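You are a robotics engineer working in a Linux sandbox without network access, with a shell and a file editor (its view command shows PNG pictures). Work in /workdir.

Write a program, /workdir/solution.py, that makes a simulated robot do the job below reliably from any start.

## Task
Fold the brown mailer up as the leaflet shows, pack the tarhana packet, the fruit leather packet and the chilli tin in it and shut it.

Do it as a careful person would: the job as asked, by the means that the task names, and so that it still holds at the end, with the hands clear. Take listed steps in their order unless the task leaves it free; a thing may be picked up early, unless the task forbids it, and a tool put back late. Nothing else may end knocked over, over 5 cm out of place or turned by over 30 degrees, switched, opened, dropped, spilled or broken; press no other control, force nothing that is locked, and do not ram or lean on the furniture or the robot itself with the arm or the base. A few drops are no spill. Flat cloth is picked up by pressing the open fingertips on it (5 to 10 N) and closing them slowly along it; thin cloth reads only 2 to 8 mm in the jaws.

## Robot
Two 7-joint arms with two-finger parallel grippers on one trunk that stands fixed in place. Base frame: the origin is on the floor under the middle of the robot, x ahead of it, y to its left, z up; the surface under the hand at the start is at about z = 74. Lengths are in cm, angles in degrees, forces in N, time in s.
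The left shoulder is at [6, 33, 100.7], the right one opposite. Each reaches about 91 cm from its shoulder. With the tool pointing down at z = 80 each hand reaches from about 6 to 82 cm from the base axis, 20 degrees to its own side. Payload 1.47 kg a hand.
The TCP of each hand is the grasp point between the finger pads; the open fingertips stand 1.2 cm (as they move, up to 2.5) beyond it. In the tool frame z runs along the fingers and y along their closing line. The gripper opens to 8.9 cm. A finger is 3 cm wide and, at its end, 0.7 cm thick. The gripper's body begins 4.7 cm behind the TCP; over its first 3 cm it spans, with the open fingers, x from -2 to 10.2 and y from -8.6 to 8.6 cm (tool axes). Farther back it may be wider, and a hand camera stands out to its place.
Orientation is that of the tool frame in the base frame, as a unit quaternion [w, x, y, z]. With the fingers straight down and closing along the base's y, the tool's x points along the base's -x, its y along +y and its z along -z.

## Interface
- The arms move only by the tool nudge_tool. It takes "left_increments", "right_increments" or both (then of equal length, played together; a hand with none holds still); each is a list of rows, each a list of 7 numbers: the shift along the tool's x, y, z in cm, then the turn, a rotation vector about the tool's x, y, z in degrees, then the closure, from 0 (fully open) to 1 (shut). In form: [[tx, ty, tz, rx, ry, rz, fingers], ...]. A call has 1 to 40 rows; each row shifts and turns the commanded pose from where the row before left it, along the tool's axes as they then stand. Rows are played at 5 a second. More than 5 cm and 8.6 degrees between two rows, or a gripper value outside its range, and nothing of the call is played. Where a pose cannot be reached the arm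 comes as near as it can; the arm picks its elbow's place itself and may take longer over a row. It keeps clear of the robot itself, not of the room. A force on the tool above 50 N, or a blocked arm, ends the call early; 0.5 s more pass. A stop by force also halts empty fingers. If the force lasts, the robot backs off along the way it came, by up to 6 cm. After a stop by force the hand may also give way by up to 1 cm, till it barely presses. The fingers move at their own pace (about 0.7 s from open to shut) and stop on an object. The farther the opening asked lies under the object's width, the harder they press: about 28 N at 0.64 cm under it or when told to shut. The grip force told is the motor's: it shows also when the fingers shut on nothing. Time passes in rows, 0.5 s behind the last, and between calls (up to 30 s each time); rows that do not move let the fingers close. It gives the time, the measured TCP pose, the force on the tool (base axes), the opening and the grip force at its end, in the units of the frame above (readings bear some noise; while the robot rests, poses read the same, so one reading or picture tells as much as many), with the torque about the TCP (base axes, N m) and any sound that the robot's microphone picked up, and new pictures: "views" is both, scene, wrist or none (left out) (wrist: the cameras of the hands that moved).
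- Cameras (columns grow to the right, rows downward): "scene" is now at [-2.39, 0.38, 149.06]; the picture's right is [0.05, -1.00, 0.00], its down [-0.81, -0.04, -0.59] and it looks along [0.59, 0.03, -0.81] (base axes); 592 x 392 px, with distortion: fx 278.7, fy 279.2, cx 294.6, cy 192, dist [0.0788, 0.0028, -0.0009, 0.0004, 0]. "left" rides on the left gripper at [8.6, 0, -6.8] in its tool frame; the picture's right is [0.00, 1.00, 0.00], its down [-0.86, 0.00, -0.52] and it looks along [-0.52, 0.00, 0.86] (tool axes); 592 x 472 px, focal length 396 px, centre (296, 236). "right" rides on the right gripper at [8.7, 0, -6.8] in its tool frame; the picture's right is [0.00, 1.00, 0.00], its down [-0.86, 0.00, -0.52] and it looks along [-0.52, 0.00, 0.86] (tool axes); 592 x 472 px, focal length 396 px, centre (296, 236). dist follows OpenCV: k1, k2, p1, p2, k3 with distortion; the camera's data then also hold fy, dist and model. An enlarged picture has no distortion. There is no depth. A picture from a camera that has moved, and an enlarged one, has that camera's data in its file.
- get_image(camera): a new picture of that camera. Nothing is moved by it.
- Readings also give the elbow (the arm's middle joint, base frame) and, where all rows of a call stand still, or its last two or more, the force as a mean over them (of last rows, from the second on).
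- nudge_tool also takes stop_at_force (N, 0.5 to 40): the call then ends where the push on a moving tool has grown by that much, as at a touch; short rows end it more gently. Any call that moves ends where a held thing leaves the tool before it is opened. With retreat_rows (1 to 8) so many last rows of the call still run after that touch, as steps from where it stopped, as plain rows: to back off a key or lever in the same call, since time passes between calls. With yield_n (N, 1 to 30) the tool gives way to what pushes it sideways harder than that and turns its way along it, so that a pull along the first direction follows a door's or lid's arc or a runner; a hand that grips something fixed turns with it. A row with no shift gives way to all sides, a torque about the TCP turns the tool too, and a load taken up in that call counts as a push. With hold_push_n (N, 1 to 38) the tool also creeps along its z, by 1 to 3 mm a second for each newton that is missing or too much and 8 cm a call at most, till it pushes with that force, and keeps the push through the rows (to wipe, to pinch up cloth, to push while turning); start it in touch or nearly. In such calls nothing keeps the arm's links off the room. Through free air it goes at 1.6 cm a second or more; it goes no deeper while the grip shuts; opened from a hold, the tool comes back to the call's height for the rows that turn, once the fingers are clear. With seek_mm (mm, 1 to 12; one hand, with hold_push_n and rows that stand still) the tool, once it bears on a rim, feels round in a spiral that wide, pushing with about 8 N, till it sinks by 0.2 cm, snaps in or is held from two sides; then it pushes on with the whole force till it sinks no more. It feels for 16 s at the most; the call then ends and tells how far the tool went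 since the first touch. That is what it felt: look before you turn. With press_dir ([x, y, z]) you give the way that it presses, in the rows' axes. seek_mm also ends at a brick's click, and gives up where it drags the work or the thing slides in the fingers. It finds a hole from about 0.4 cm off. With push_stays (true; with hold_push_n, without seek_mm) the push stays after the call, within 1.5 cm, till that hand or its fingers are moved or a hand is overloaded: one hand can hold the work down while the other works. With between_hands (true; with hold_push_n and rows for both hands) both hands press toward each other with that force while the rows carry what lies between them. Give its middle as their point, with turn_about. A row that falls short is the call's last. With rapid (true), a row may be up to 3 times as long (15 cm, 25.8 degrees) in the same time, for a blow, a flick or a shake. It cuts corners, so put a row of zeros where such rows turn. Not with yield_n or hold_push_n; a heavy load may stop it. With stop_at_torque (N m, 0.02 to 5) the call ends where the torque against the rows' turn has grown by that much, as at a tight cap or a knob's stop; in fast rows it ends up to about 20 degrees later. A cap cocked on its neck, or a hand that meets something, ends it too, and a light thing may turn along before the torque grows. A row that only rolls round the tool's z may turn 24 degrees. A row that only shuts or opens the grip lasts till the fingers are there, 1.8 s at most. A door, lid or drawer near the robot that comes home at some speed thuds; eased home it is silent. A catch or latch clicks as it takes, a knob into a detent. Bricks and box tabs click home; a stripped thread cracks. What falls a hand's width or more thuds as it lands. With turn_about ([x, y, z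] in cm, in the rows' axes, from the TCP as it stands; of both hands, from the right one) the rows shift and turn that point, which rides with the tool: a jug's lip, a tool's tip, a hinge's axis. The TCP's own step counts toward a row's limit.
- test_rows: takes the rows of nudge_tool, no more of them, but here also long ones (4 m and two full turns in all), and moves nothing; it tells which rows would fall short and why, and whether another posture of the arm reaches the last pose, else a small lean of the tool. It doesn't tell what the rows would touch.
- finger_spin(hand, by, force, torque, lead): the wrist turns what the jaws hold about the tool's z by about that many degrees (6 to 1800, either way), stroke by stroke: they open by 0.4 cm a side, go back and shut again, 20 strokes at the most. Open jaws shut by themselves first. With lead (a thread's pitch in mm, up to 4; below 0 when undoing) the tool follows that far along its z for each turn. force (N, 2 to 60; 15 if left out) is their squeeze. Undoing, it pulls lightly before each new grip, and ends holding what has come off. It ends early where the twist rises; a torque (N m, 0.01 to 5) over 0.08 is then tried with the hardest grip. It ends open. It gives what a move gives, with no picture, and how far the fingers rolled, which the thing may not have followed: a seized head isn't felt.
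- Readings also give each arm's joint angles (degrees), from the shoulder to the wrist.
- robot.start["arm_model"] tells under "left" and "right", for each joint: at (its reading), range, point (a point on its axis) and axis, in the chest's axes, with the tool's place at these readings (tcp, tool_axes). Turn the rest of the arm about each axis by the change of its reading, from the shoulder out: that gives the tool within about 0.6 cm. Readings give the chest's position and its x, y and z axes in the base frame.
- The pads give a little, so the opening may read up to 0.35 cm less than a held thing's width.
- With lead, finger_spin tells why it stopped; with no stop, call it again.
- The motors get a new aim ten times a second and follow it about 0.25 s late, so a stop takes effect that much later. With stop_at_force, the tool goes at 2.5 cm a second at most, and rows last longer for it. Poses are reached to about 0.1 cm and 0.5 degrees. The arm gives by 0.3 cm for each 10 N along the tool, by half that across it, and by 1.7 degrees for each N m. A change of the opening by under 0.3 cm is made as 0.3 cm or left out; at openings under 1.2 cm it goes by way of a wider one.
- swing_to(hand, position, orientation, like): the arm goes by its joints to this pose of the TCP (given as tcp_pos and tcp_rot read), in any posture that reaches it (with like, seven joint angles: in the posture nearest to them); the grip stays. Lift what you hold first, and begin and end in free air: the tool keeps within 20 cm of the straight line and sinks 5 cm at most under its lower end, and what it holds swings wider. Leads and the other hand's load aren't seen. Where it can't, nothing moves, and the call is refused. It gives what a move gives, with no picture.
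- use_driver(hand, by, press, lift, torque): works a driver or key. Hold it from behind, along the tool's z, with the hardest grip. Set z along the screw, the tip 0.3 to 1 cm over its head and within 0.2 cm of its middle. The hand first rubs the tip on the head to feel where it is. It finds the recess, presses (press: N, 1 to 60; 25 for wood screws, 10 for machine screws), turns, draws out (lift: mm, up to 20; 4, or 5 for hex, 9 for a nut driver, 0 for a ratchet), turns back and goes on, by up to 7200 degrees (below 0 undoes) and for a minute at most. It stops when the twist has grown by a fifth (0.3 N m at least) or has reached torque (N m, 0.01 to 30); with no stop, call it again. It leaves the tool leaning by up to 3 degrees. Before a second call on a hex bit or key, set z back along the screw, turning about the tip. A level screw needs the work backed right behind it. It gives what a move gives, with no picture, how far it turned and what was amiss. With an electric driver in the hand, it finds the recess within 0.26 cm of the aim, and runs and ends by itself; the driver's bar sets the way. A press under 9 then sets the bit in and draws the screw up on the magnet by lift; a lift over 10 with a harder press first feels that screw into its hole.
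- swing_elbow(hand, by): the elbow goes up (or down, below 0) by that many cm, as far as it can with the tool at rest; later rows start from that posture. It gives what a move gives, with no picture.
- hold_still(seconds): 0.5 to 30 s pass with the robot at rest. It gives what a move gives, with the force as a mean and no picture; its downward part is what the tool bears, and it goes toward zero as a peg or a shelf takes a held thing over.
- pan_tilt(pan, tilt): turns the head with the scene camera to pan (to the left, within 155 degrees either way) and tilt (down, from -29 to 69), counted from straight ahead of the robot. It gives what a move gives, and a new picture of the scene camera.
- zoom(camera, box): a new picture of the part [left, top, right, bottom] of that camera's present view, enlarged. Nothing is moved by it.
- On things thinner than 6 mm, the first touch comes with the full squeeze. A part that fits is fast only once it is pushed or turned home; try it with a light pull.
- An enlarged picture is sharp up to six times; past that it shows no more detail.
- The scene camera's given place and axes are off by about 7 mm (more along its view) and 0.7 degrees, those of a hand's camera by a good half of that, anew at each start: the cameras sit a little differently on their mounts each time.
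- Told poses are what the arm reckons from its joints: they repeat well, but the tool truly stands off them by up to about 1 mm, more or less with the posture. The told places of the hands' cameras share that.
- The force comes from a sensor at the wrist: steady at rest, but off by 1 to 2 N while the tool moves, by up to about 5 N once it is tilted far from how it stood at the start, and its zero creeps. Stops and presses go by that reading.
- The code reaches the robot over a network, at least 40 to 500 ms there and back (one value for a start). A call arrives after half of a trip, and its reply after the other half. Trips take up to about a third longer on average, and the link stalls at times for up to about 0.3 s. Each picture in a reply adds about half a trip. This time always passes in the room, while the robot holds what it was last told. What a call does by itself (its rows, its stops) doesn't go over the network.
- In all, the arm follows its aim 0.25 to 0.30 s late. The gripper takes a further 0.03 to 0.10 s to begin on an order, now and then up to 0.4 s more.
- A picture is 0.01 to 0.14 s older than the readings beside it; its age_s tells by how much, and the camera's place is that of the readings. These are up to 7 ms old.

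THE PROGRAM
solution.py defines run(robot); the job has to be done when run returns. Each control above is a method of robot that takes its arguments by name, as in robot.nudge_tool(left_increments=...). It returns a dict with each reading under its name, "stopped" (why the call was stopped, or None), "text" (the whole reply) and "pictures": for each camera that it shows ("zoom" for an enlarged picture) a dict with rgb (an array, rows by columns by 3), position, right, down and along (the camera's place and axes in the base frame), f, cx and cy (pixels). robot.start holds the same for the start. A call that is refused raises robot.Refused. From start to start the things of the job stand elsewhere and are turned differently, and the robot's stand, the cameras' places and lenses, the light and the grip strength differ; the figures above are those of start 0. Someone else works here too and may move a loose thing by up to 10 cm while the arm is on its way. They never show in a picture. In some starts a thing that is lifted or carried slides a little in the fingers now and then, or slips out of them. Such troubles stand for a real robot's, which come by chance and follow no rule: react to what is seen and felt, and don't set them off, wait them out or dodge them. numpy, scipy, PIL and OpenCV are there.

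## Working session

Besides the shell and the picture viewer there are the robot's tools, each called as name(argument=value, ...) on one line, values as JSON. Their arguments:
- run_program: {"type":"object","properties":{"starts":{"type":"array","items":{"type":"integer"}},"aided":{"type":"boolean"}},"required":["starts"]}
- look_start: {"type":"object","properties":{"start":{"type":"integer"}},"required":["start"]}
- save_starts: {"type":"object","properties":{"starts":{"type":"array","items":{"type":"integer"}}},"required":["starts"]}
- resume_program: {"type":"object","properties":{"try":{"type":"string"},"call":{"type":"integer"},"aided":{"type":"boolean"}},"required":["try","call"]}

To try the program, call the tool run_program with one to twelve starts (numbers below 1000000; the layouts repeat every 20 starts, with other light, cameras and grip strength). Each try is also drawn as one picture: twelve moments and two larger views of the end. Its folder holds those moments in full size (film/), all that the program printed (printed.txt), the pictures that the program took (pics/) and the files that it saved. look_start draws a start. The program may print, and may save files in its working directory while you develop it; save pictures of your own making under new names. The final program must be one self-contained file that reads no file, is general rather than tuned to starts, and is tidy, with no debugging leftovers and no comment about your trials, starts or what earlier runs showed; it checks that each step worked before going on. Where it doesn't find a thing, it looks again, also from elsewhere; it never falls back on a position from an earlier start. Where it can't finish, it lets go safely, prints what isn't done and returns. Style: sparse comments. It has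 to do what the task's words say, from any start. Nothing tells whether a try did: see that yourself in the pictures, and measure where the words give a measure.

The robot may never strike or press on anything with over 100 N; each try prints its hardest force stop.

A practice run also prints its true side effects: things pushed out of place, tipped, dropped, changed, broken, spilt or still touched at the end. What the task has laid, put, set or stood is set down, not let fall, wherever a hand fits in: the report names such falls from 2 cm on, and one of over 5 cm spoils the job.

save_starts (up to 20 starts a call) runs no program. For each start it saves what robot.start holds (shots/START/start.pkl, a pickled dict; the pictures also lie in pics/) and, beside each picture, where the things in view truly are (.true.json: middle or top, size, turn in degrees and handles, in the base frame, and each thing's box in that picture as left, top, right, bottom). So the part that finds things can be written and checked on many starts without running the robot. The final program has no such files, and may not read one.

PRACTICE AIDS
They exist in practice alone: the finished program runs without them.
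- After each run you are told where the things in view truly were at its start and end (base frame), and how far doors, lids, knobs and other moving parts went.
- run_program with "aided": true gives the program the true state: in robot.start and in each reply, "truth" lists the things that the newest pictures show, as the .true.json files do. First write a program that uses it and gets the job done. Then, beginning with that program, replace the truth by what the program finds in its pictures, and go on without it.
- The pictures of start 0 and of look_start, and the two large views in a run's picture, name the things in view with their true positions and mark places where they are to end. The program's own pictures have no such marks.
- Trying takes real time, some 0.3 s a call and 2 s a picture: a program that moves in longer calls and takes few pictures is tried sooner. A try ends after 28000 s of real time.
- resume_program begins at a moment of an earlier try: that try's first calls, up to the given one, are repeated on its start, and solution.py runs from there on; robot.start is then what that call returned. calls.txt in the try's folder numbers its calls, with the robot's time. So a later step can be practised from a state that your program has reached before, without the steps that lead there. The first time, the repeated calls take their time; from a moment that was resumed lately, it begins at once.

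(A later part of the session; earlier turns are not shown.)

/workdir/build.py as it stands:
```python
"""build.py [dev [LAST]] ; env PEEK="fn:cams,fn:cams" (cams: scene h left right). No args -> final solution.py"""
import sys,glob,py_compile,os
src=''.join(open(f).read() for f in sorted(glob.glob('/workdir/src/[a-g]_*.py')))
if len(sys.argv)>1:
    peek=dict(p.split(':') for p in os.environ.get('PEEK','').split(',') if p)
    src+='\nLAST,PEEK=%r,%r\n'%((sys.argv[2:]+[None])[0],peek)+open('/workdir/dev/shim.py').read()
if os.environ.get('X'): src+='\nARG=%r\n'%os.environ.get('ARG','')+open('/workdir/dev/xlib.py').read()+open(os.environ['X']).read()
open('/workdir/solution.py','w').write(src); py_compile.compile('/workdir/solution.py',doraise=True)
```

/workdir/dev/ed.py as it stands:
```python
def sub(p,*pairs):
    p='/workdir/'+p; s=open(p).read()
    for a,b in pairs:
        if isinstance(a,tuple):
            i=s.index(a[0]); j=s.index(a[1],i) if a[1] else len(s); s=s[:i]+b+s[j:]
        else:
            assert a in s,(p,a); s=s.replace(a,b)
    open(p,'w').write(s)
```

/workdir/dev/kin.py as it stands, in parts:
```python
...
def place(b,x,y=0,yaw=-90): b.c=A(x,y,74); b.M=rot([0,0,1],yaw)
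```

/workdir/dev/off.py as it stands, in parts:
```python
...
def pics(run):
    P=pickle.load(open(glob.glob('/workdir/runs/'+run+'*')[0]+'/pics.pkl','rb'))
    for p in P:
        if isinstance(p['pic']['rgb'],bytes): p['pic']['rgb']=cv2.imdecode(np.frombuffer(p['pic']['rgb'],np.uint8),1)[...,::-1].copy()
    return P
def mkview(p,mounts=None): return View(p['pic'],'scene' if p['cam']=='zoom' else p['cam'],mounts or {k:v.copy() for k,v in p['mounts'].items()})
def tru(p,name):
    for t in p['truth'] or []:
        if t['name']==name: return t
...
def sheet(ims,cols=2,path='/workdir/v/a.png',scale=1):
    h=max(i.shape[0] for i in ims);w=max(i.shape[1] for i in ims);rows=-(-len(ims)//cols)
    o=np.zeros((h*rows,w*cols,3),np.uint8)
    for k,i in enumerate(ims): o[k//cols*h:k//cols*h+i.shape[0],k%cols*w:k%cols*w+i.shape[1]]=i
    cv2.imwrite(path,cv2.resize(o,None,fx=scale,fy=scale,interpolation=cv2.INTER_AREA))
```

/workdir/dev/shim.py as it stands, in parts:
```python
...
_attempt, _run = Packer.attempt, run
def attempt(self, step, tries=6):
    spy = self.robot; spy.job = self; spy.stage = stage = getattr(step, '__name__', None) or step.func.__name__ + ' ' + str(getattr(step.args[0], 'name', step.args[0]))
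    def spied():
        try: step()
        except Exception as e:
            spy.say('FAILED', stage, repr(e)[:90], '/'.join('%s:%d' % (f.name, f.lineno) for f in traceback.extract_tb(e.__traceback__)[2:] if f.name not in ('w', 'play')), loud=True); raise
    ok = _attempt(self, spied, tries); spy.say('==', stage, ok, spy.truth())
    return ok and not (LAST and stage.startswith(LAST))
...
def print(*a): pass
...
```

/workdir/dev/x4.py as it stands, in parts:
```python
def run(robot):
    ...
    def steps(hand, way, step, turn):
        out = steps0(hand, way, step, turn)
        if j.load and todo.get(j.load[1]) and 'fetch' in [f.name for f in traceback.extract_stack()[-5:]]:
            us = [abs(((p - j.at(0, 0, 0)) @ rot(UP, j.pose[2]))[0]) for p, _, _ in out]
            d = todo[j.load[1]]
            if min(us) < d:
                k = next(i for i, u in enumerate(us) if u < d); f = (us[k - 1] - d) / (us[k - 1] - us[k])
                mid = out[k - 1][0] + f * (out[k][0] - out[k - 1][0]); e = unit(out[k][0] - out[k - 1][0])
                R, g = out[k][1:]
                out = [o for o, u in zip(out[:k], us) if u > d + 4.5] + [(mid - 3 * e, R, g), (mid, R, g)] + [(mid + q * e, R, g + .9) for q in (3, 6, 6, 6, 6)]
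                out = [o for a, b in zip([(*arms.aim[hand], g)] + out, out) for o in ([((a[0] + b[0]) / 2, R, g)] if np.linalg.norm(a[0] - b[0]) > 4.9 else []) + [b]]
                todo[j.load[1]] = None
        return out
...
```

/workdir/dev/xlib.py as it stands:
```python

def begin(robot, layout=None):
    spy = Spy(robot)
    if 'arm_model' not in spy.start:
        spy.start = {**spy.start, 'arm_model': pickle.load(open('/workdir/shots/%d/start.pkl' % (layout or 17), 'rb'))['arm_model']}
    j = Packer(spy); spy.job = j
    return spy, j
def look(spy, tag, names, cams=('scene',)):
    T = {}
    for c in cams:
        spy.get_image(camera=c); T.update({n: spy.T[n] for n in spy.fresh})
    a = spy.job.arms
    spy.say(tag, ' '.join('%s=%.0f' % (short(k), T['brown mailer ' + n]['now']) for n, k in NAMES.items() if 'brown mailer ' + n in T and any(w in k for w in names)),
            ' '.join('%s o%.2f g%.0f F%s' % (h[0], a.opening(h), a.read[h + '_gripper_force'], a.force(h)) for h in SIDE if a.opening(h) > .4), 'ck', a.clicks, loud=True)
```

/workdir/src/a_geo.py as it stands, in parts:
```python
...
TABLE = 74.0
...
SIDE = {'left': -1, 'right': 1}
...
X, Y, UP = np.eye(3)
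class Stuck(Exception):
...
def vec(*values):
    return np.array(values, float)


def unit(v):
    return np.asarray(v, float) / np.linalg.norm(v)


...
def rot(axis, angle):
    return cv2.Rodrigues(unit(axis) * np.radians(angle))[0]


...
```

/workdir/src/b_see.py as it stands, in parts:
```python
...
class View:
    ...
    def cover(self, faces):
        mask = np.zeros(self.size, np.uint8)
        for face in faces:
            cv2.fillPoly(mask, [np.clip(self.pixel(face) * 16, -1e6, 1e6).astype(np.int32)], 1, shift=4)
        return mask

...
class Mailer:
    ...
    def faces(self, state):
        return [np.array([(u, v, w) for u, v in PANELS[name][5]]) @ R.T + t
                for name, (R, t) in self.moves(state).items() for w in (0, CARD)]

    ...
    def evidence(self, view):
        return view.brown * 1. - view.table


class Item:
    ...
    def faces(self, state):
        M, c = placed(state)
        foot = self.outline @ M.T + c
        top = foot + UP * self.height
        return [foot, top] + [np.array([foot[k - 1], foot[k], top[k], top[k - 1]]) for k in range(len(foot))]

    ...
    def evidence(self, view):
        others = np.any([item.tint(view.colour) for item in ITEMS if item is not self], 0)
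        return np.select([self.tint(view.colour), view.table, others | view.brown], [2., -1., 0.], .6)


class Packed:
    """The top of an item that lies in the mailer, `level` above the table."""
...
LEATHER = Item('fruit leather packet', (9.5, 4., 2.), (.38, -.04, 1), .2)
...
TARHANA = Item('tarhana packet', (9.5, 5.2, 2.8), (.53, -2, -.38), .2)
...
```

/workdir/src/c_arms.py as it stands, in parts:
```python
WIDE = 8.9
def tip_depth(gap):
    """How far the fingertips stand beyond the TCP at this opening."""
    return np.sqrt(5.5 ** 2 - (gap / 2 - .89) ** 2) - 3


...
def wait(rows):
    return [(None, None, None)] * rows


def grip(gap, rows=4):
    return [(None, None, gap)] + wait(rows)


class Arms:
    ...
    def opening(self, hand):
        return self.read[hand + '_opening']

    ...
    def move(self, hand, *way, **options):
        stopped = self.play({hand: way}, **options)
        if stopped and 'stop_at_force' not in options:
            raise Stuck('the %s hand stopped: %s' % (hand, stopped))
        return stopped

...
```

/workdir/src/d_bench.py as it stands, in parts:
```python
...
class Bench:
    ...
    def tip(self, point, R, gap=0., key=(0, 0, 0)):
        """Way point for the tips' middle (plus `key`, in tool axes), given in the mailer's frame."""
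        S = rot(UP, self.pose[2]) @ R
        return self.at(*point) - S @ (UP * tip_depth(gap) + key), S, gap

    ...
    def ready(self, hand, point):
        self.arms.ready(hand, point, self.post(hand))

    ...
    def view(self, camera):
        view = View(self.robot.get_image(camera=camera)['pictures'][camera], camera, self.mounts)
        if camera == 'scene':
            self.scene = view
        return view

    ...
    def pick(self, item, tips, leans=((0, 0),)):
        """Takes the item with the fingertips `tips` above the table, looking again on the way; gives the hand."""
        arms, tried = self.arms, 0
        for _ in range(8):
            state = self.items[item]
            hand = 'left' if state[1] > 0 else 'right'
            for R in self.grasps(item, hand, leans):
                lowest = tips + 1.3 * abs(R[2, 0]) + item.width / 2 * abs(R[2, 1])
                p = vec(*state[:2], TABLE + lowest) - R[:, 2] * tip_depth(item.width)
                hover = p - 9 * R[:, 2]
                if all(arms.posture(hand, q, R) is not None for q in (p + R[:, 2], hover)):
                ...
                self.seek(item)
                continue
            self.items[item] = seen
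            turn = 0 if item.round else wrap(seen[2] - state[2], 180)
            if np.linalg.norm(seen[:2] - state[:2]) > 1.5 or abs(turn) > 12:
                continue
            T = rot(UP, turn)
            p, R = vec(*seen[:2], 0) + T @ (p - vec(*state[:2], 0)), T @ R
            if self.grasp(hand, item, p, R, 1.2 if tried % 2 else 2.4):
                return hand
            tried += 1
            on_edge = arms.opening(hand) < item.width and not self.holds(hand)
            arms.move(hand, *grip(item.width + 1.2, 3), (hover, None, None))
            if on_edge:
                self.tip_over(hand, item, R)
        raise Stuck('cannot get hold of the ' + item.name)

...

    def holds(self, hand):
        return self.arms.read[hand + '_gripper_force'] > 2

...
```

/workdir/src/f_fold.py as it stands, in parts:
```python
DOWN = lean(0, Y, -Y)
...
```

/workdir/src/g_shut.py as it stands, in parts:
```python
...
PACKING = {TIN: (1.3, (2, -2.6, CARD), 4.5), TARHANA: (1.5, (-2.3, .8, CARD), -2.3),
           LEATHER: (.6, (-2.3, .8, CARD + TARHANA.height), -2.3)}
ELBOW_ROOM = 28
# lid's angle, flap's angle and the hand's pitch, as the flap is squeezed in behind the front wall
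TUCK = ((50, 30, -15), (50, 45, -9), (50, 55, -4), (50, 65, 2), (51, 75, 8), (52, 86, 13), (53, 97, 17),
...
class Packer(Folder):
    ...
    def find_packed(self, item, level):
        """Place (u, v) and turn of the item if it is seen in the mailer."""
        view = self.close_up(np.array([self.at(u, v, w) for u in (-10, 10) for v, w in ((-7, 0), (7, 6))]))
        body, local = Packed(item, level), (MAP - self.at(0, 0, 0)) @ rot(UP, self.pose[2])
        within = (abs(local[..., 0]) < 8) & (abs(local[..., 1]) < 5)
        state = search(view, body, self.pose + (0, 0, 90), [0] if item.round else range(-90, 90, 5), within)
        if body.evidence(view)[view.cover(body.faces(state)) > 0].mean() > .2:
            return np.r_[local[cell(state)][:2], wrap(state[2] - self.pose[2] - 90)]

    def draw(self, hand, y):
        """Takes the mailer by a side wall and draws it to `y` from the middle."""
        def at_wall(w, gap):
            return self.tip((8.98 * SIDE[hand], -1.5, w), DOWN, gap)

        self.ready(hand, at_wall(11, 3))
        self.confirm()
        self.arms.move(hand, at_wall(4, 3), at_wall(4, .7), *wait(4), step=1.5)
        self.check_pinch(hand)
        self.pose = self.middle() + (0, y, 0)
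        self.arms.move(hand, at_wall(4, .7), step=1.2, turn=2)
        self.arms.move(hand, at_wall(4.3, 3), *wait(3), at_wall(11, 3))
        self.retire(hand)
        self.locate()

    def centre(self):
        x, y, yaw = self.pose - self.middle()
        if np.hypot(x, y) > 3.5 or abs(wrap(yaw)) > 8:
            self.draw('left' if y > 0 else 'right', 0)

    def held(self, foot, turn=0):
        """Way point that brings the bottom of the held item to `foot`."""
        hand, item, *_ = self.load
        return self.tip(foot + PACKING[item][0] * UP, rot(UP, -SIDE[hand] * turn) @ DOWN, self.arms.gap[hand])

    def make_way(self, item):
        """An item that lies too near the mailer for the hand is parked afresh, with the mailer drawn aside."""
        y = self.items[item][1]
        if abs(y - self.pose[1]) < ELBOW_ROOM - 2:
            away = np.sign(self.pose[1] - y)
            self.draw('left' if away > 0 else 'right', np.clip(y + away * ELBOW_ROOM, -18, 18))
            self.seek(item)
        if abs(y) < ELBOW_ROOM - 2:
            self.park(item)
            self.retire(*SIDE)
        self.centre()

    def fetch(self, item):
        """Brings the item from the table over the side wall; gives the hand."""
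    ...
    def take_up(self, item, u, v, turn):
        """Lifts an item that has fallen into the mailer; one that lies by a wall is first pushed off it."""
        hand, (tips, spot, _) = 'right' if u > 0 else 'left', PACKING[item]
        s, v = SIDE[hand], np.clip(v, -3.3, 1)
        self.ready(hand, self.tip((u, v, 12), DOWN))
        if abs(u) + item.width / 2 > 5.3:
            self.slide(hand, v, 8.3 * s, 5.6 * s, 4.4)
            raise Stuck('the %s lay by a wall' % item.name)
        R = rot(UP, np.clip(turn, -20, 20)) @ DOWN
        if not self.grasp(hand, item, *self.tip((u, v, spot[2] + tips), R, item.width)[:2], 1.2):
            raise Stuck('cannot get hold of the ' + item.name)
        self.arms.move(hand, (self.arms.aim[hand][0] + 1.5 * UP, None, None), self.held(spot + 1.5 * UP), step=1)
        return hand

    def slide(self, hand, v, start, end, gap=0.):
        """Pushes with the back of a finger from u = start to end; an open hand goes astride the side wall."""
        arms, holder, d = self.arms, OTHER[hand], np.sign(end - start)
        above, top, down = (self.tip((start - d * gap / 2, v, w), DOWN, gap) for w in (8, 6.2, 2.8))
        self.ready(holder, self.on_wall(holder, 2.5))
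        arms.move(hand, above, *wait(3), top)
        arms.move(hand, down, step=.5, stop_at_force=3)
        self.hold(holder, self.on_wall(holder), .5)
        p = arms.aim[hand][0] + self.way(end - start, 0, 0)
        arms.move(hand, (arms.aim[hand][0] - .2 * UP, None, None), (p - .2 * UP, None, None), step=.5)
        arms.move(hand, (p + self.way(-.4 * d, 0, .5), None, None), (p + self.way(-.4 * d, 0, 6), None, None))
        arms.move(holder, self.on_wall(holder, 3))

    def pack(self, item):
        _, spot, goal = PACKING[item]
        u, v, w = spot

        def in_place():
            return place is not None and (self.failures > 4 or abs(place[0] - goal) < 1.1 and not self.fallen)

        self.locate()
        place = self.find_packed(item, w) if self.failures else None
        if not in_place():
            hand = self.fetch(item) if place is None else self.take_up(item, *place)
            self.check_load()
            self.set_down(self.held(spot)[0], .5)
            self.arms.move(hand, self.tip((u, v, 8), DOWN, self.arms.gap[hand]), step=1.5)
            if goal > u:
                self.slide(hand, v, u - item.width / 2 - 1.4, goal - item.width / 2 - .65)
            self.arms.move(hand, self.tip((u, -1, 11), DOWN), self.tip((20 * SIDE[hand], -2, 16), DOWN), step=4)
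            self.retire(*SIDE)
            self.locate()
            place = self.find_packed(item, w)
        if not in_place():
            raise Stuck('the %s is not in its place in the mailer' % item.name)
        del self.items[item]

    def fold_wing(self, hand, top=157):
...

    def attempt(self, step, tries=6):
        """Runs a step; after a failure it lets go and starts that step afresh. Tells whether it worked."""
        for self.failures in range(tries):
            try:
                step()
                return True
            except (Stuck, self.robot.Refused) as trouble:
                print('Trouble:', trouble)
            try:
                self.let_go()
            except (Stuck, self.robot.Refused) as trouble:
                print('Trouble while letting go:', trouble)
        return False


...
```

resume_program(try="057_start212", call=292, aided=true)

```text
start 212: the program ran to its end; ended at 1286 s after 370 calls; force stops 0; side effects: pc tarhana was dropped, not set down; pc pestil was dropped, not set down; tarhana packet was let fall 7 cm into its place; fruit leather packet was let fall 5 cm into its place; picture: runs/063_start212/film.png
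truly, at the start (base frame, cm): brown mailer middle [56.4, -12.8, 74.1], turned -153.0 degrees; tarhana packet middle [69.7, 14.5, 75.4], turned -177.0 degrees; brown mailer inside top [56.5, -13.2, 74.3], turned -153.0 degrees; fruit leather packet middle [52.9, 24.4, 75.0], turned -66.0 degrees; chilli tin middle [49.7, -45.9, 75.5], turned -147.0 degrees; brown mailer right inner wall middle [40.2, -21.2, 74.1], turned to 0.0 degrees (shut 90.0, open 0.0); brown mailer right wall top middle [42.9, -19.8, 74.1], turned to 0.0 degrees (shut 90.0, open 0.0); brown mailer right outer wall middle [45.6, -18.4, 74.1], turned to 0.0 degrees (shut 90.0, open 0.0); brown mailer right back ear middle [50.0, -26.0, 74.1], turned to 0.0 degrees (shut 90.0, open 0.0); brown mailer front wall middle [52.3, -4.9, 74.1], turned to 0.0 degrees (shut 90.0, open 0.0); brown mailer right front ear middle [41.9, -10.4, 74.1], turned to -0.0 degrees (shut 90.0, open 0.0); brown mailer left front ear middle [62.7, 0.4, 74.1], turned to -0.0 degrees (shut 90.0, open 0.0); brown mailer right lid wing middle [55.5, -33.3, 74.1], turned to 0.0 degrees (shut 90.0, open 0.0); brown mailer back wall middle [60.5, -20.7, 74.1], turned to -0.0 degrees (shut 90.0, open 0.0); brown mailer lid middle [64.5, -28.5, 74.1], turned to -0.0 degrees (shut 90.0, open 0.0); brown mailer left outer wall middle [67.1, -7.2, 74.1], turned to 0.0 degrees (shut 90.0, open 0.0)
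truly, at the end (base frame, cm): brown mailer middle [45.1, -17.9, 74.1], turned -94.0 degrees; brown mailer right wall top middle [44.4, -26.9, 79.7], turned to 86.2 degrees (shut 90.0, open 0.0); brown mailer right outer wall middle [44.4, -27.2, 76.9], turned to 89.5 degrees (shut 90.0, open 0.0); brown mailer right lid wing middle [44.3, -26.0, 77.6], turned to 92.1 degrees (shut 90.0, open 0.0); brown mailer right inner wall middle [44.4, -26.5, 77.0], turned to 93.1 degrees (shut 90.0, open 0.0); brown mailer right front ear middle [40.9, -26.6, 76.8], turned to 89.5 degrees (shut 90.0, open 0.0); brown mailer left wall top middle [45.8, -8.9, 79.7], turned to 89.8 degrees (shut 90.0, open 0.0); brown mailer lid middle [45.1, -17.9, 79.7], turned to 88.6 degrees (shut 90.0, open 0.0); brown mailer left front ear middle [42.3, -8.6, 76.8], turned to 89.5 degrees (shut 90.0, open 0.0); brown mailer left outer wall middle [45.8, -8.6, 76.9], turned to 89.5 degrees (shut 90.0, open 0.0); brown mailer left lid wing middle [45.6, -9.8, 77.6], turned to 91.6 degrees (shut 90.0, open 0.0); brown mailer left inner wall middle [45.8, -9.3, 76.9], turned to 89.5 degrees (shut 90.0, open 0.0); brown mailer back wall middle [51.2, -18.4, 76.9], turned to 91.3 degrees (shut 90.0, open 0.0); brown mailer tuck flap middle [39.2, -17.4, 77.2], turned to 90.9 degrees (shut 90.0, open 0.0); brown mailer front wall middle [38.9, -17.4, 76.9], turned to 89.1 degrees (shut 90.0, open 0.0)
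truly, parts that move: brown mailer right inner wall turns from 90 (shut) to 0 (open) degrees: 0 at the start, 0 to 93.9 on the way, 93.1 at the end; brown mailer right wall top turns from 90 (shut) to 0 (open) degrees: 0 at the start, 0 to 86.6 on the way, 86.2 at the end; brown mailer right outer wall turns from 90 (shut) to 0 (open) degrees: 0 at the start, 0 to 90.5 on the way, 89.5 at the end; brown mailer right back ear turns from 90 (shut) to 0 (open) degrees: 0 at the start, 0 to 0 on the way, 0 at the end; brown mailer front wall turns from 90 (shut) to 0 (open) degrees: 0 at the start, 0 to 89.5 on the way, 89.1 at the end; brown mailer right front ear turns from 90 (shut) to 0 (open) degrees: -0 at the start, -0 to 90 on the way, 89.5 at the end; brown mailer left front ear turns from 90 (shut) to 0 (open) degrees: -0 at the start, -0 to 90 on the way, 89.5 at the end; brown mailer right lid wing turns from 90 (shut) to 0 (open) degrees: 0 at the start, 0 to 157.8 on the way, 92.1 at the end
[16 653s] FAILED pack chilli tin Stuck('the chilli tin slipped out of the fingers') check_load:857
[23 664s] packed chill [-0.4 -2.6  0. ] [ -0.2  -2.3   1.8 -44.  180. ]
[49 708s] packed chill [ 4.9 -2.4  0. ] [  4.5  -2.4   1.8 -45.  180. ]
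[62 732s] FAILED pack tarhana packet Stuck('the tarhana packet slipped out of the fingers') fetch:1384/check_load:857
[69 741s] packed tarha None [-33.4   7.7   2.6 -72.   15. ]
[82 762s] FAILED pack tarhana packet Stuck('the tarhana packet slipped out of the fingers') check_load:857
[89 772s] packed tarha [-5.2  0.  -5. ] [-5.5  0.1  2.9 -6.  90. ]
[103 797s] FAILED pack tarhana packet Stuck('the tarhana packet lay by a wall') take_up:1397
[113 813s] packed tarha [-6.2  0.5 -5. ] [-5.1  0.2  2.9 -4.  90. ]
[127 836s] FAILED pack tarhana packet Stuck('the tarhana packet lay by a wall') take_up:1397
[137 853s] packed tarha [ -2.2   0.5 -10. ] [-2.6  0.1  2.9  0.  90. ]
[143 866s] FAILED pack tarhana packet Stuck('cannot get hold of the tarhana packet') take_up:1400
[150 876s] packed tarha [ -2.2   0.5 -10. ] [-2.6  0.1  2.9  0.  90. ]
[161 895s] FAILED pack fruit leather packet Stuck('the fruit leather packet slipped out of the fingers') fetch:1384/check_load:857
[168 904s] packed fruit None [-31.2   0.6   1.   52.    0. ]
[179 930s] FAILED pack fruit leather packet Stuck('the fruit leather packet slipped out of the fingers') check_load:857
[186 940s] packed fruit None [-6.9 -0.4  2.3  2.  90. ]
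[209 977s] FAILED pack fruit leather packet Stuck('cannot find the fruit leather packet') fetch:1373/seek:757
[213 982s] packed fruit None [-6.9 -0.4  2.3  2.  90. ]
[256 1054s] FAILED pack fruit leather packet Stuck('cannot find the fruit leather packet') fetch:1374/make_way:1364/seek:757
[260 1059s] packed fruit [-6.5 -1.   0. ] [-6.9 -0.3  2.3  1.  90. ]
[274 1089s] FAILED pack fruit leather packet Stuck('the fruit leather packet lay by a wall') take_up:1397
[284 1106s] packed fruit [-6.5 -1.   0. ] [-6.9 -0.3  2.3  1.  90. ]
[370 1286s] END close_lid
```

```bash
cd /workdir && grep -A1 "left the tool" runs/063_start212/log.txt | grep fetch | cut -c1-170; cat > /tmp/a.py <<'E'
exec(open('/workdir/dev/off.py').read())
P=pics('063_start212')
ims=[]
for p in P:
    if 'find_packed' in p['fn'] and p['n'] in (89,137,186,260):
        v=mkview(p); it=LEATHER if p['n']>160 else TARHANA
        im=v.data['rgb'][...,::-1].copy(); e=Packed(it,0).evidence(v)
        c,_=cv2.findContours((e>0).astype(np.uint8),cv2.RETR_EXTERNAL,cv2.CHAIN_APPROX_NONE); cv2.drawContours(im,c,-1,(0,255,0),1)
        ims.append(im)
sheet(ims,2,scale=.85)
E
python3 /tmp/a.py
```

```text
[61 730s] STOP pack/fetch/travel stopped in row 17 (left hand): the held thing left the tool; the commanded pose is now the measured one
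[61 730s]     pack/fetch/travel l e [ 5.3  4.  -0.4] F [-0.6  0.   0. ] o 4.92 0.1 [-24  13  25 131  -9  38 -89] 
[160 894s] STOP pack/fetch/travel stopped in row 17 (left hand): the held thing left the tool; the commanded pose is now the measured one
[160 894s]     pack/fetch/travel l e [0.4 1.5 0.1] F [-0.6  0.1 -0.2] o 3.72 0.0 [  -9    5   14  141   -2   34 -136] 
```

View /workdir/v/a.png

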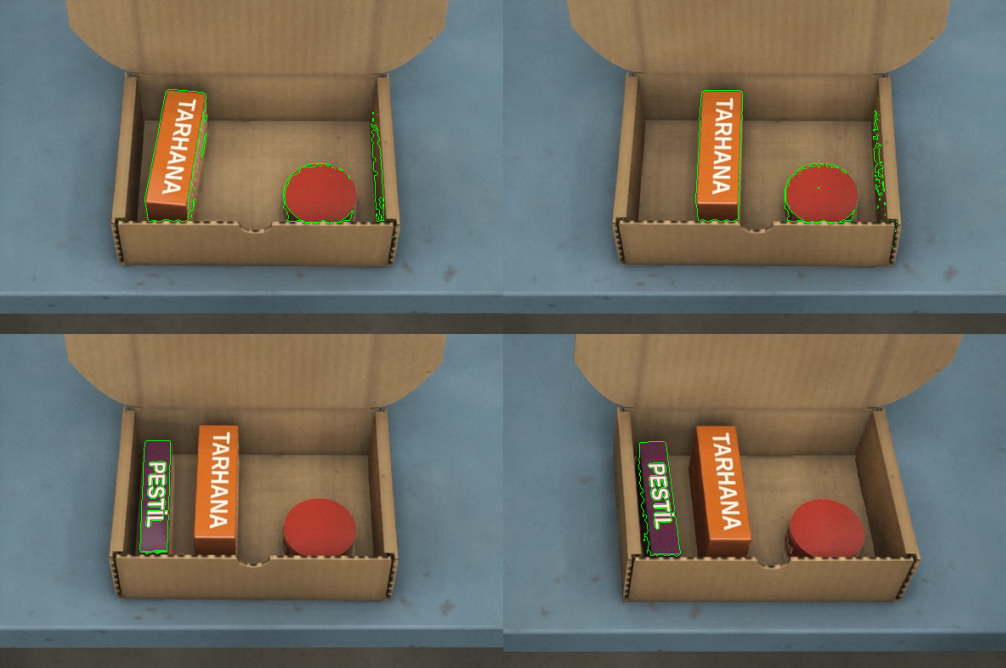

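```bash
cd /workdir && python3 - <<'E'
exec(open('/workdir/dev/ed.py').read())
sub('src/d_bench.py',
(("            if self.grasp(hand, item, p, R, 1.2","    def holds"),
'''            size, margin = self.grasp(hand, item, p, R, margin), 3.6 - margin
            if size == item.width:
                return hand
            if size:
                self.tip_over()
            arms.move(hand, *grip(item.width + 1.2, 3), (hover, None, None))
        raise Stuck('cannot get hold of the ' + item.name)

    def grasp(self, hand, item, p, R, margin):
        """Shuts on the item's width, or on its height if it stands on edge; gives that size, else None."""
        arms = self.arms
        arms.move(hand, (p - 4.5 * R[:, 2], R, item.width + margin))
        if not arms.move(hand, (p, R, None), step=.5, stop_at_force=5):
            for size in (item.width, item.height):
                if not self.holds(hand):
                    arms.move(hand, *grip(size + .5, 1), *grip(size - (.5 if item.round else .25), 3))
                if self.holds(hand) and abs(arms.opening(hand) - size) < .5:
                    self.load = hand, item, p, R
                    return size

    def tip_over(self):
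        """Lets go of an item that stands on edge and pushes it over with the pad of one finger."""
        hand, item, *_ = self.load
        (p, R), self.load = self.arms.aim[hand], None
        way = unit(R[:, 1] * (1, 1, 0)) * (1 if R[0, 1] > 0 else -1)
        top = vec(*p[:2], TABLE + item.width - 1 + tip_depth(WIDE))
        self.arms.move(hand, *grip(WIDE), (top, R, None), (top + 6.5 * way, R, None), *wait(2),
                       (top + 6.5 * way + 5 * UP, R, None), step=1)

'''),
("arms, tried = self.arms, 0","arms, margin = self.arms, 2.4"))
sub('src/g_shut.py',
("if body.evidence(view)[view.cover(body.faces(state)) > 0].mean() > .2:","if (body.evidence(view)[view.cover(body.faces(state)) > 0] > 0).mean() > .2:"),
("""        self.arms.move(hand, at_wall(4, 3), at_wall(4, .7), *wait(4), step=1.5)
""","""        self.arms.move(hand, at_wall(6.5, 3))
        self.arms.move(hand, at_wall(4, 3), step=.5, stop_at_force=6)
        self.arms.move(hand, *grip(.7))
"""),
(("        hand, (tips, spot, _) = 'right'","    def slide"),'''        arms, hand, (tips, spot, _) = self.arms, 'right' if u > 0 else 'left', PACKING[item]
        s, v = SIDE[hand], np.clip(v, -3.3, 1)
        self.ready(hand, self.tip((u, v, 12), DOWN))
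        if abs(u) + item.width / 2 > 5.3:
            self.slide(hand, v, 8.3 * s, 5.6 * s, 4.4)
            raise Stuck('the %s lay by a wall' % item.name)
        p, R, _ = self.tip((u, v, spot[2] + tips), rot(UP, np.clip(turn, -20, 20)) @ DOWN, item.width)
        size = self.grasp(hand, item, p, R, 1.2)
        if size is None:
            raise Stuck('cannot get hold of the ' + item.name)
        if size == item.height:
            out, S = p + self.way((ELBOW_ROOM + 2) * s - u, 1 - v, 0), self.held(spot, 30)[1]
            arms.move(hand, (p + 7 * UP, R, None), ((p + out) / 2 + 7 * UP, None, None), (out + 2 * UP, S, None))
            arms.move(hand, (out - (spot[2] + .4) * UP, None, None), step=.4, stop_at_force=3)
            self.tip_over()
            raise Stuck('the %s stood on edge' % item.name)
        arms.move(hand, (p + 1.5 * UP, R, None), self.held(spot + 1.5 * UP), step=1)
        return hand

'''),
("(self.failures > 4 or abs(place[0] - goal) < 1.1 and not self.fallen)","(self.failures > TRIES - 3 or abs(place[0] - goal) < 1.1 and not self.fallen)"),
("        del self.items[item]\n","        self.centre()\n        del self.items[item]\n"),
("ELBOW_ROOM = 28\n","ELBOW_ROOM, TRIES = 28, 8\n"),
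("def attempt(self, step, tries=6)","def attempt(self, step)"),("range(tries)","range(TRIES)"))
sub('dev/shim.py',("def attempt(self, step, tries=6)","def attempt(self, step)"),("_attempt(self, spied, tries)","_attempt(self, spied)"))
E
X=dev/x4.py ARG="('057_start212',292,(9,8,6),0)" python3 build.py dev
```

```text
(no output)
```

resume_program(try="057_start212", call=292, aided=true)

```text
start 212: the program ran to its end; ended at 1182 s after 337 calls; force stops 0; side effects: pc pestil was dropped, not set down; fruit leather packet was let fall 5 cm into its place; chilli tin was let fall 4 cm into its place; picture: runs/064_start212/film.png
truly, at the start (base frame, cm): brown mailer middle [56.4, -12.8, 74.1], turned -153.0 degrees; tarhana packet middle [69.7, 14.5, 75.4], turned -177.0 degrees; brown mailer inside top [56.5, -13.2, 74.3], turned -153.0 degrees; fruit leather packet middle [52.9, 24.4, 75.0], turned -66.0 degrees; chilli tin middle [49.7, -45.9, 75.5], turned -147.0 degrees; brown mailer right inner wall middle [40.2, -21.2, 74.1], turned to 0.0 degrees (shut 90.0, open 0.0); brown mailer right wall top middle [42.9, -19.8, 74.1], turned to 0.0 degrees (shut 90.0, open 0.0); brown mailer right outer wall middle [45.6, -18.4, 74.1], turned to 0.0 degrees (shut 90.0, open 0.0); brown mailer right back ear middle [50.0, -26.0, 74.1], turned to 0.0 degrees (shut 90.0, open 0.0); brown mailer front wall middle [52.3, -4.9, 74.1], turned to 0.0 degrees (shut 90.0, open 0.0); brown mailer right front ear middle [41.9, -10.4, 74.1], turned to -0.0 degrees (shut 90.0, open 0.0); brown mailer left front ear middle [62.7, 0.4, 74.1], turned to -0.0 degrees (shut 90.0, open 0.0); brown mailer right lid wing middle [55.5, -33.3, 74.1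], turned to 0.0 degrees (shut 90.0, open 0.0); brown mailer back wall middle [60.5, -20.7, 74.1], turned to -0.0 degrees (shut 90.0, open 0.0); brown mailer lid middle [64.5, -28.5, 74.1], turned to -0.0 degrees (shut 90.0, open 0.0); brown mailer left outer wall middle [67.1, -7.2, 74.1], turned to 0.0 degrees (shut 90.0, open 0.0)
truly, at the end (base frame, cm): brown mailer middle [46.7, 0.3, 74.1], turned -90.0 degrees; tarhana packet middle [47.5, -0.1, 75.7], turned 1.0 degrees; brown mailer inside top [47.1, 0.3, 74.3], turned -90.0 degrees; fruit leather packet middle [47.3, 4.6, 75.3], turned -179.0 degrees; chilli tin middle [43.8, -5.0, 76.9], turned -17.0 degrees; brown mailer right lid wing middle [53.0, -10.0, 85.8], turned to 0.8 degrees (shut 90.0, open 0.0); brown mailer left lid wing middle [53.2, 10.4, 85.8], turned to 0.0 degrees (shut 90.0, open 0.0); brown mailer right wall top middle [46.7, -8.7, 79.7], turned to 86.6 degrees (shut 90.0, open 0.0); brown mailer left wall top middle [46.8, 9.3, 79.7], turned to 89.8 degrees (shut 90.0, open 0.0); brown mailer tuck flap middle [53.3, 0.2, 94.0], turned to 0.0 degrees (shut 90.0, open 0.0); brown mailer right outer wall middle [46.7, -9.1, 76.9], turned to 89.5 degrees (shut 90.0, open 0.0); brown mailer left outer wall middle [46.8, 9.6, 76.9], turned to 89.5 degrees (shut 90.0, open 0.0); brown mailer left front ear middle [43.4, 9.3, 76.8], turned to 89.5 degrees (shut 90.0, open 0.0); brown mailer right front ear middle [43.2, -8.7, 76.8], turned to 89.5 degrees (shut 90.0, open 0.0); brown mailer right inner wall middle [46.7, -8.4, 77.0], turned to 92.6 degrees (shut 90.0, open 0.0); brown mailer left inner wall middle [46.8, 8.9, 77.0], turned to 89.5 degrees (shut 90.0, open 0.0)
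truly, parts that move: brown mailer right inner wall turns from 90 (shut) to 0 (open) degrees: 0 at the start, 0 to 92.9 on the way, 92.6 at the end; brown mailer right wall top turns from 90 (shut) to 0 (open) degrees: 0 at the start, 0 to 86.6 on the way, 86.6 at the end; brown mailer right outer wall turns from 90 (shut) to 0 (open) degrees: 0 at the start, 0 to 90.5 on the way, 89.5 at the end; brown mailer right back ear turns from 90 (shut) to 0 (open) degrees: 0 at the start, 0 to 0 on the way, 0 at the end; brown mailer front wall turns from 90 (shut) to 0 (open) degrees: 0 at the start, 0 to 89.5 on the way, 89.5 at the end; brown mailer right front ear turns from 90 (shut) to 0 (open) degrees: -0 at the start, -0 to 90 on the way, 89.5 at the end; brown mailer left front ear turns from 90 (shut) to 0 (open) degrees: -0 at the start, -0 to 90.1 on the way, 89.5 at the end; brown mailer right lid wing turns from 90 (shut) to 0 (open) degrees: 0 at the start, 0 to 0.9 on the way, 0.8 at the end
[16 653s] FAILED pack chilli tin Stuck('the chilli tin slipped out of the fingers') check_load:861
[23 664s] packed chill [ 7.1 -2.   0. ] [ 7.  -2.3  2.9  2.  88. ]
[37 689s] FAILED pack chilli tin Stuck('the chilli tin lay by a wall') take_up:1403
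[47 705s] packed chill [ 7.1 -2.   0. ] [ 7.  -2.1  2.9  1.  88. ]
[61 726s] FAILED pack chilli tin Stuck('the chilli tin lay by a wall') take_up:1403
[71 742s] packed chill [ 7.1 -2.   0. ] [ 6.9 -2.1  2.9  2.  88. ]
[85 763s] FAILED pack chilli tin Stuck('the chilli tin lay by a wall') take_up:1403
[95 780s] packed chill [ 7.6 -2.   0. ] [ 7.  -2.   2.8  2.  88. ]
[109 801s] FAILED pack chilli tin Stuck('the chilli tin lay by a wall') take_up:1403
[119 817s] packed chill [ 7.7 -2.   0. ] [ 6.9 -2.   2.9  2.  88. ]
[133 840s] FAILED pack chilli tin Stuck('the chilli tin lay by a wall') take_up:1403
[143 857s] packed chill [ 4.7 -2.1  0. ] [ 4.8 -2.   2.9  2.  88. ]
[164 893s] FAILED pack tarhana packet Stuck('the tarhana packet slipped out of the fingers') check_load:861
[171 906s] packed tarha [-0.7 -0.1  5. ] [-27.8  -0.1   5.3  25.    1. ]
[176 916s] FAILED pack tarhana packet Stuck('cannot get hold of the tarhana packet') take_up:1407
[183 928s] packed tarha [-0.8 -0.1  5. ] [ -0.5   0.1   1.7   3.  180. ]
[198 952s] packed tarha [-2.1  0.7  0. ] [ -2.    0.7   1.7  -2.  180. ]
[210 974s] FAILED pack fruit leather packet Stuck('the fruit leather packet slipped out of the fingers') check_load:861
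[217 985s] packed fruit [-6.6 -0.8  5. ] [-7.4  0.6  2.3  0.  90. ]
[231 1011s] FAILED pack fruit leather packet Stuck('the fruit leather packet lay by a wall') take_up:1403
[241 1027s] packed fruit [-6.1 -0.8  5. ] [-6.2  0.6  2.5  0.  59. ]
[255 1049s] FAILED pack fruit leather packet Stuck('the fruit leather packet lay by a wall') take_up:1403
[265 1066s] packed fruit [-4.2 -1.3  5. ] [-4.3  0.6  1.3  1.   0. ]
[279 1088s] FAILED pack fruit leather packet Stuck('the fruit leather packet lay by a wall') take_up:1403
[289 1104s] packed fruit [-4.2 -1.3  5. ] [-4.3  0.6  1.3  1.   0. ]
[303 1127s] FAILED pack fruit leather packet Stuck('the fruit leather packet lay by a wall') take_up:1403
[313 1143s] packed fruit [-4.2 -1.3  5. ] [-4.3  0.6  1.3  1.   0. ]
[327 1166s] FAILED pack fruit leather packet Stuck('the fruit leather packet lay by a wall') take_up:1403
[337 1182s] packed fruit [-4.2 -1.3 10. ] [-4.3  0.6  1.3  1.   0. ]
[337 1182s] END pack fruit leather packet
```

```bash
cd /workdir && sed -n '/^\[2[4-9] /p;/^\[3[0-7] /p' runs/064_start212/log.txt | grep -v "ready\|retire" | sed 's/\[ *-\?[0-9]\+\( \+-\?[0-9]\+\)\{6\}\]//' | cut -c1-140; sed -n '/^\[17[2-6] /p' runs/064_start212/log.txt | grep -v "ready\|retire" | cut -c1-150
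```

```text
[30 679s]     pack/take_up/slide r e [0.  0.1 0. ] F [ 0.2  0.6 -0.3] o 4.39 0.0  
[31 680s]     pack/take_up/slide r e [-0.   0.1  2.5] F [ 0.3  0.6 -0.2] o 4.39 0.1  
[32 681s]     slide/hold/touch l e [ 0.1  0.  -0.1] F [-0.7 -0.9 -0.1] o 4.97 0.0  
[33 683s]     slide/hold/touch l e [0.  0.1 0.5] F [-0.6 -0.3  0.6] o 4.97 0.1  
[34 684s]     take_up/slide/hold l e [ 0.  -0.1  0.4] F [-2.4  0.5 10.8] o 4.99 1.1  
[35 686s]     pack/take_up/slide r e [ 0.  -0.   0.2] F [ 0.3 -0.3  2.7] o 4.49 0.2  
[36 688s]     pack/take_up/slide r e [-0.1 -0.  -0.1] F [ 0.2  0.2 -0.5] o 4.39 0.0  
[37 689s]     pack/take_up/slide l e [-0.  -0.1  0. ] F [-1.  -0.6  0.1] o 4.97 0.0  
[37 689s] FAILED pack chilli tin Stuck('the chilli tin lay by a wall') take_up:1403
[175 914s]     pack/take_up/grasp l e [-0.1  0.1 -0. ] F [-0.5  0.1 -0.1] o 6.41 0.1 [  27   20   12  117   -6   44 -133] 
[176 916s]     pack/take_up/grasp l e [-0.1  0.   1.8] F [-0.5  0.2 -0.3] o 6.41 0.1 [  27   23   12  118   -7   40 -132] 
[176 916s] FAILED pack tarhana packet Stuck('cannot get hold of the tarhana packet') take_up:1407
```

```bash
cd /workdir && X=dev/x4.py ARG="('057_start212',292,(None,9.3,10.5),0)" python3 build.py dev
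```

```text
(no output)
```

resume_program(try="057_start212", call=292, aided=true)

```text
start 212: the program ran to its end; ended at 927 s after 176 calls; force stops 0; side effects: none; picture: runs/065_start212/film.png
truly, at the start (base frame, cm): brown mailer middle [56.4, -12.8, 74.1], turned -153.0 degrees; tarhana packet middle [69.7, 14.5, 75.4], turned -177.0 degrees; brown mailer inside top [56.5, -13.2, 74.3], turned -153.0 degrees; fruit leather packet middle [52.9, 24.4, 75.0], turned -66.0 degrees; chilli tin middle [49.7, -45.9, 75.5], turned -147.0 degrees; brown mailer right inner wall middle [40.2, -21.2, 74.1], turned to 0.0 degrees (shut 90.0, open 0.0); brown mailer right wall top middle [42.9, -19.8, 74.1], turned to 0.0 degrees (shut 90.0, open 0.0); brown mailer right outer wall middle [45.6, -18.4, 74.1], turned to 0.0 degrees (shut 90.0, open 0.0); brown mailer right back ear middle [50.0, -26.0, 74.1], turned to 0.0 degrees (shut 90.0, open 0.0); brown mailer front wall middle [52.3, -4.9, 74.1], turned to 0.0 degrees (shut 90.0, open 0.0); brown mailer right front ear middle [41.9, -10.4, 74.1], turned to -0.0 degrees (shut 90.0, open 0.0); brown mailer left front ear middle [62.7, 0.4, 74.1], turned to -0.0 degrees (shut 90.0, open 0.0); brown mailer right lid wing middle [55.5, -33.3, 74.1], turned to 0.0 degrees (shut 90.0, open 0.0); brown mailer back wall middle [60.5, -20.7, 74.1], turned to -0.0 degrees (shut 90.0, open 0.0); brown mailer lid middle [64.5, -28.5, 74.1], turned to -0.0 degrees (shut 90.0, open 0.0); brown mailer left outer wall middle [67.1, -7.2, 74.1], turned to 0.0 degrees (shut 90.0, open 0.0)
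truly, at the end (base frame, cm): brown mailer middle [46.4, 0.2, 74.1], turned -90.0 degrees; tarhana packet middle [47.5, 1.3, 75.7], turned 2.0 degrees; brown mailer inside top [46.8, 0.2, 74.3], turned -90.0 degrees; fruit leather packet middle [47.2, 2.5, 78.1], turned 0.0 degrees; chilli tin middle [44.0, -5.0, 75.8], turned 45.0 degrees; brown mailer right lid wing middle [52.8, -10.0, 85.8], turned to 0.9 degrees (shut 90.0, open 0.0); brown mailer left lid wing middle [52.9, 10.4, 85.8], turned to 0.0 degrees (shut 90.0, open 0.0); brown mailer right wall top middle [46.4, -8.8, 79.7], turned to 85.8 degrees (shut 90.0, open 0.0); brown mailer left wall top middle [46.4, 9.2, 79.7], turned to 89.6 degrees (shut 90.0, open 0.0); brown mailer tuck flap middle [53.1, 0.2, 94.0], turned to 0.0 degrees (shut 90.0, open 0.0); brown mailer left outer wall middle [46.4, 9.5, 76.9], turned to 89.5 degrees (shut 90.0, open 0.0); brown mailer right outer wall middle [46.4, -9.2, 76.9], turned to 89.5 degrees (shut 90.0, open 0.0); brown mailer left front ear middle [43.0, 9.2, 76.8], turned to 89.5 degrees (shut 90.0, open 0.0); brown mailer right front ear middle [43.0, -8.8, 76.8], turned to 89.5 degrees (shut 90.0, open 0.0); brown mailer right inner wall middle [46.4, -8.5, 77.0], turned to 93.4 degrees (shut 90.0, open 0.0); brown mailer left inner wall middle [46.4, 8.8, 77.0], turned to 89.6 degrees (shut 90.0, open 0.0)
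truly, parts that move: brown mailer right inner wall turns from 90 (shut) to 0 (open) degrees: 0 at the start, 0 to 94.4 on the way, 93.4 at the end; brown mailer right wall top turns from 90 (shut) to 0 (open) degrees: 0 at the start, 0 to 86.4 on the way, 85.8 at the end; brown mailer right outer wall turns from 90 (shut) to 0 (open) degrees: 0 at the start, 0 to 89.6 on the way, 89.5 at the end; brown mailer right back ear turns from 90 (shut) to 0 (open) degrees: 0 at the start, 0 to 0 on the way, 0 at the end; brown mailer front wall turns from 90 (shut) to 0 (open) degrees: 0 at the start, 0 to 89.5 on the way, 89.5 at the end; brown mailer right front ear turns from 90 (shut) to 0 (open) degrees: -0 at the start, -0 to 89.5 on the way, 89.5 at the end; brown mailer left front ear turns from 90 (shut) to 0 (open) degrees: -0 at the start, -0 to 90 on the way, 89.5 at the end; brown mailer right lid wing turns from 90 (shut) to 0 (open) degrees: 0 at the start, 0 to 0.9 on the way, 0.9 at the end
[35 682s] packed chill [ 4.7 -2.5  0. ] [ 4.4 -2.4  1.8 45.   0. ]
[54 715s] FAILED pack tarhana packet Stuck('the tarhana packet slipped out of the fingers') check_load:861
[61 727s] packed tarha [-2.4  0.4  5. ] [ -2.4   0.9   1.7   7.  180. ]
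[76 753s] packed tarha [-2.4  0.7  0. ] [ -2.2   1.2   1.7   2.  180. ]
[88 775s] FAILED pack fruit leather packet Stuck('the fruit leather packet slipped out of the fingers') check_load:861
[95 784s] packed fruit None [-13.9  -0.7   1.    1.  180. ]
[150 889s] FAILED pack fruit leather packet Stuck('the fruit leather packet slipped out of the fingers') fetch:1390/check_load:861
[157 898s] packed fruit None [-31.5   0.9   1.   87.  180. ]
[176 926s] packed fruit [-2.3 -0.5  0. ] [ -2.3   0.8   4.1   0.  180. ]
[176 926s] END pack fruit leather packet
```

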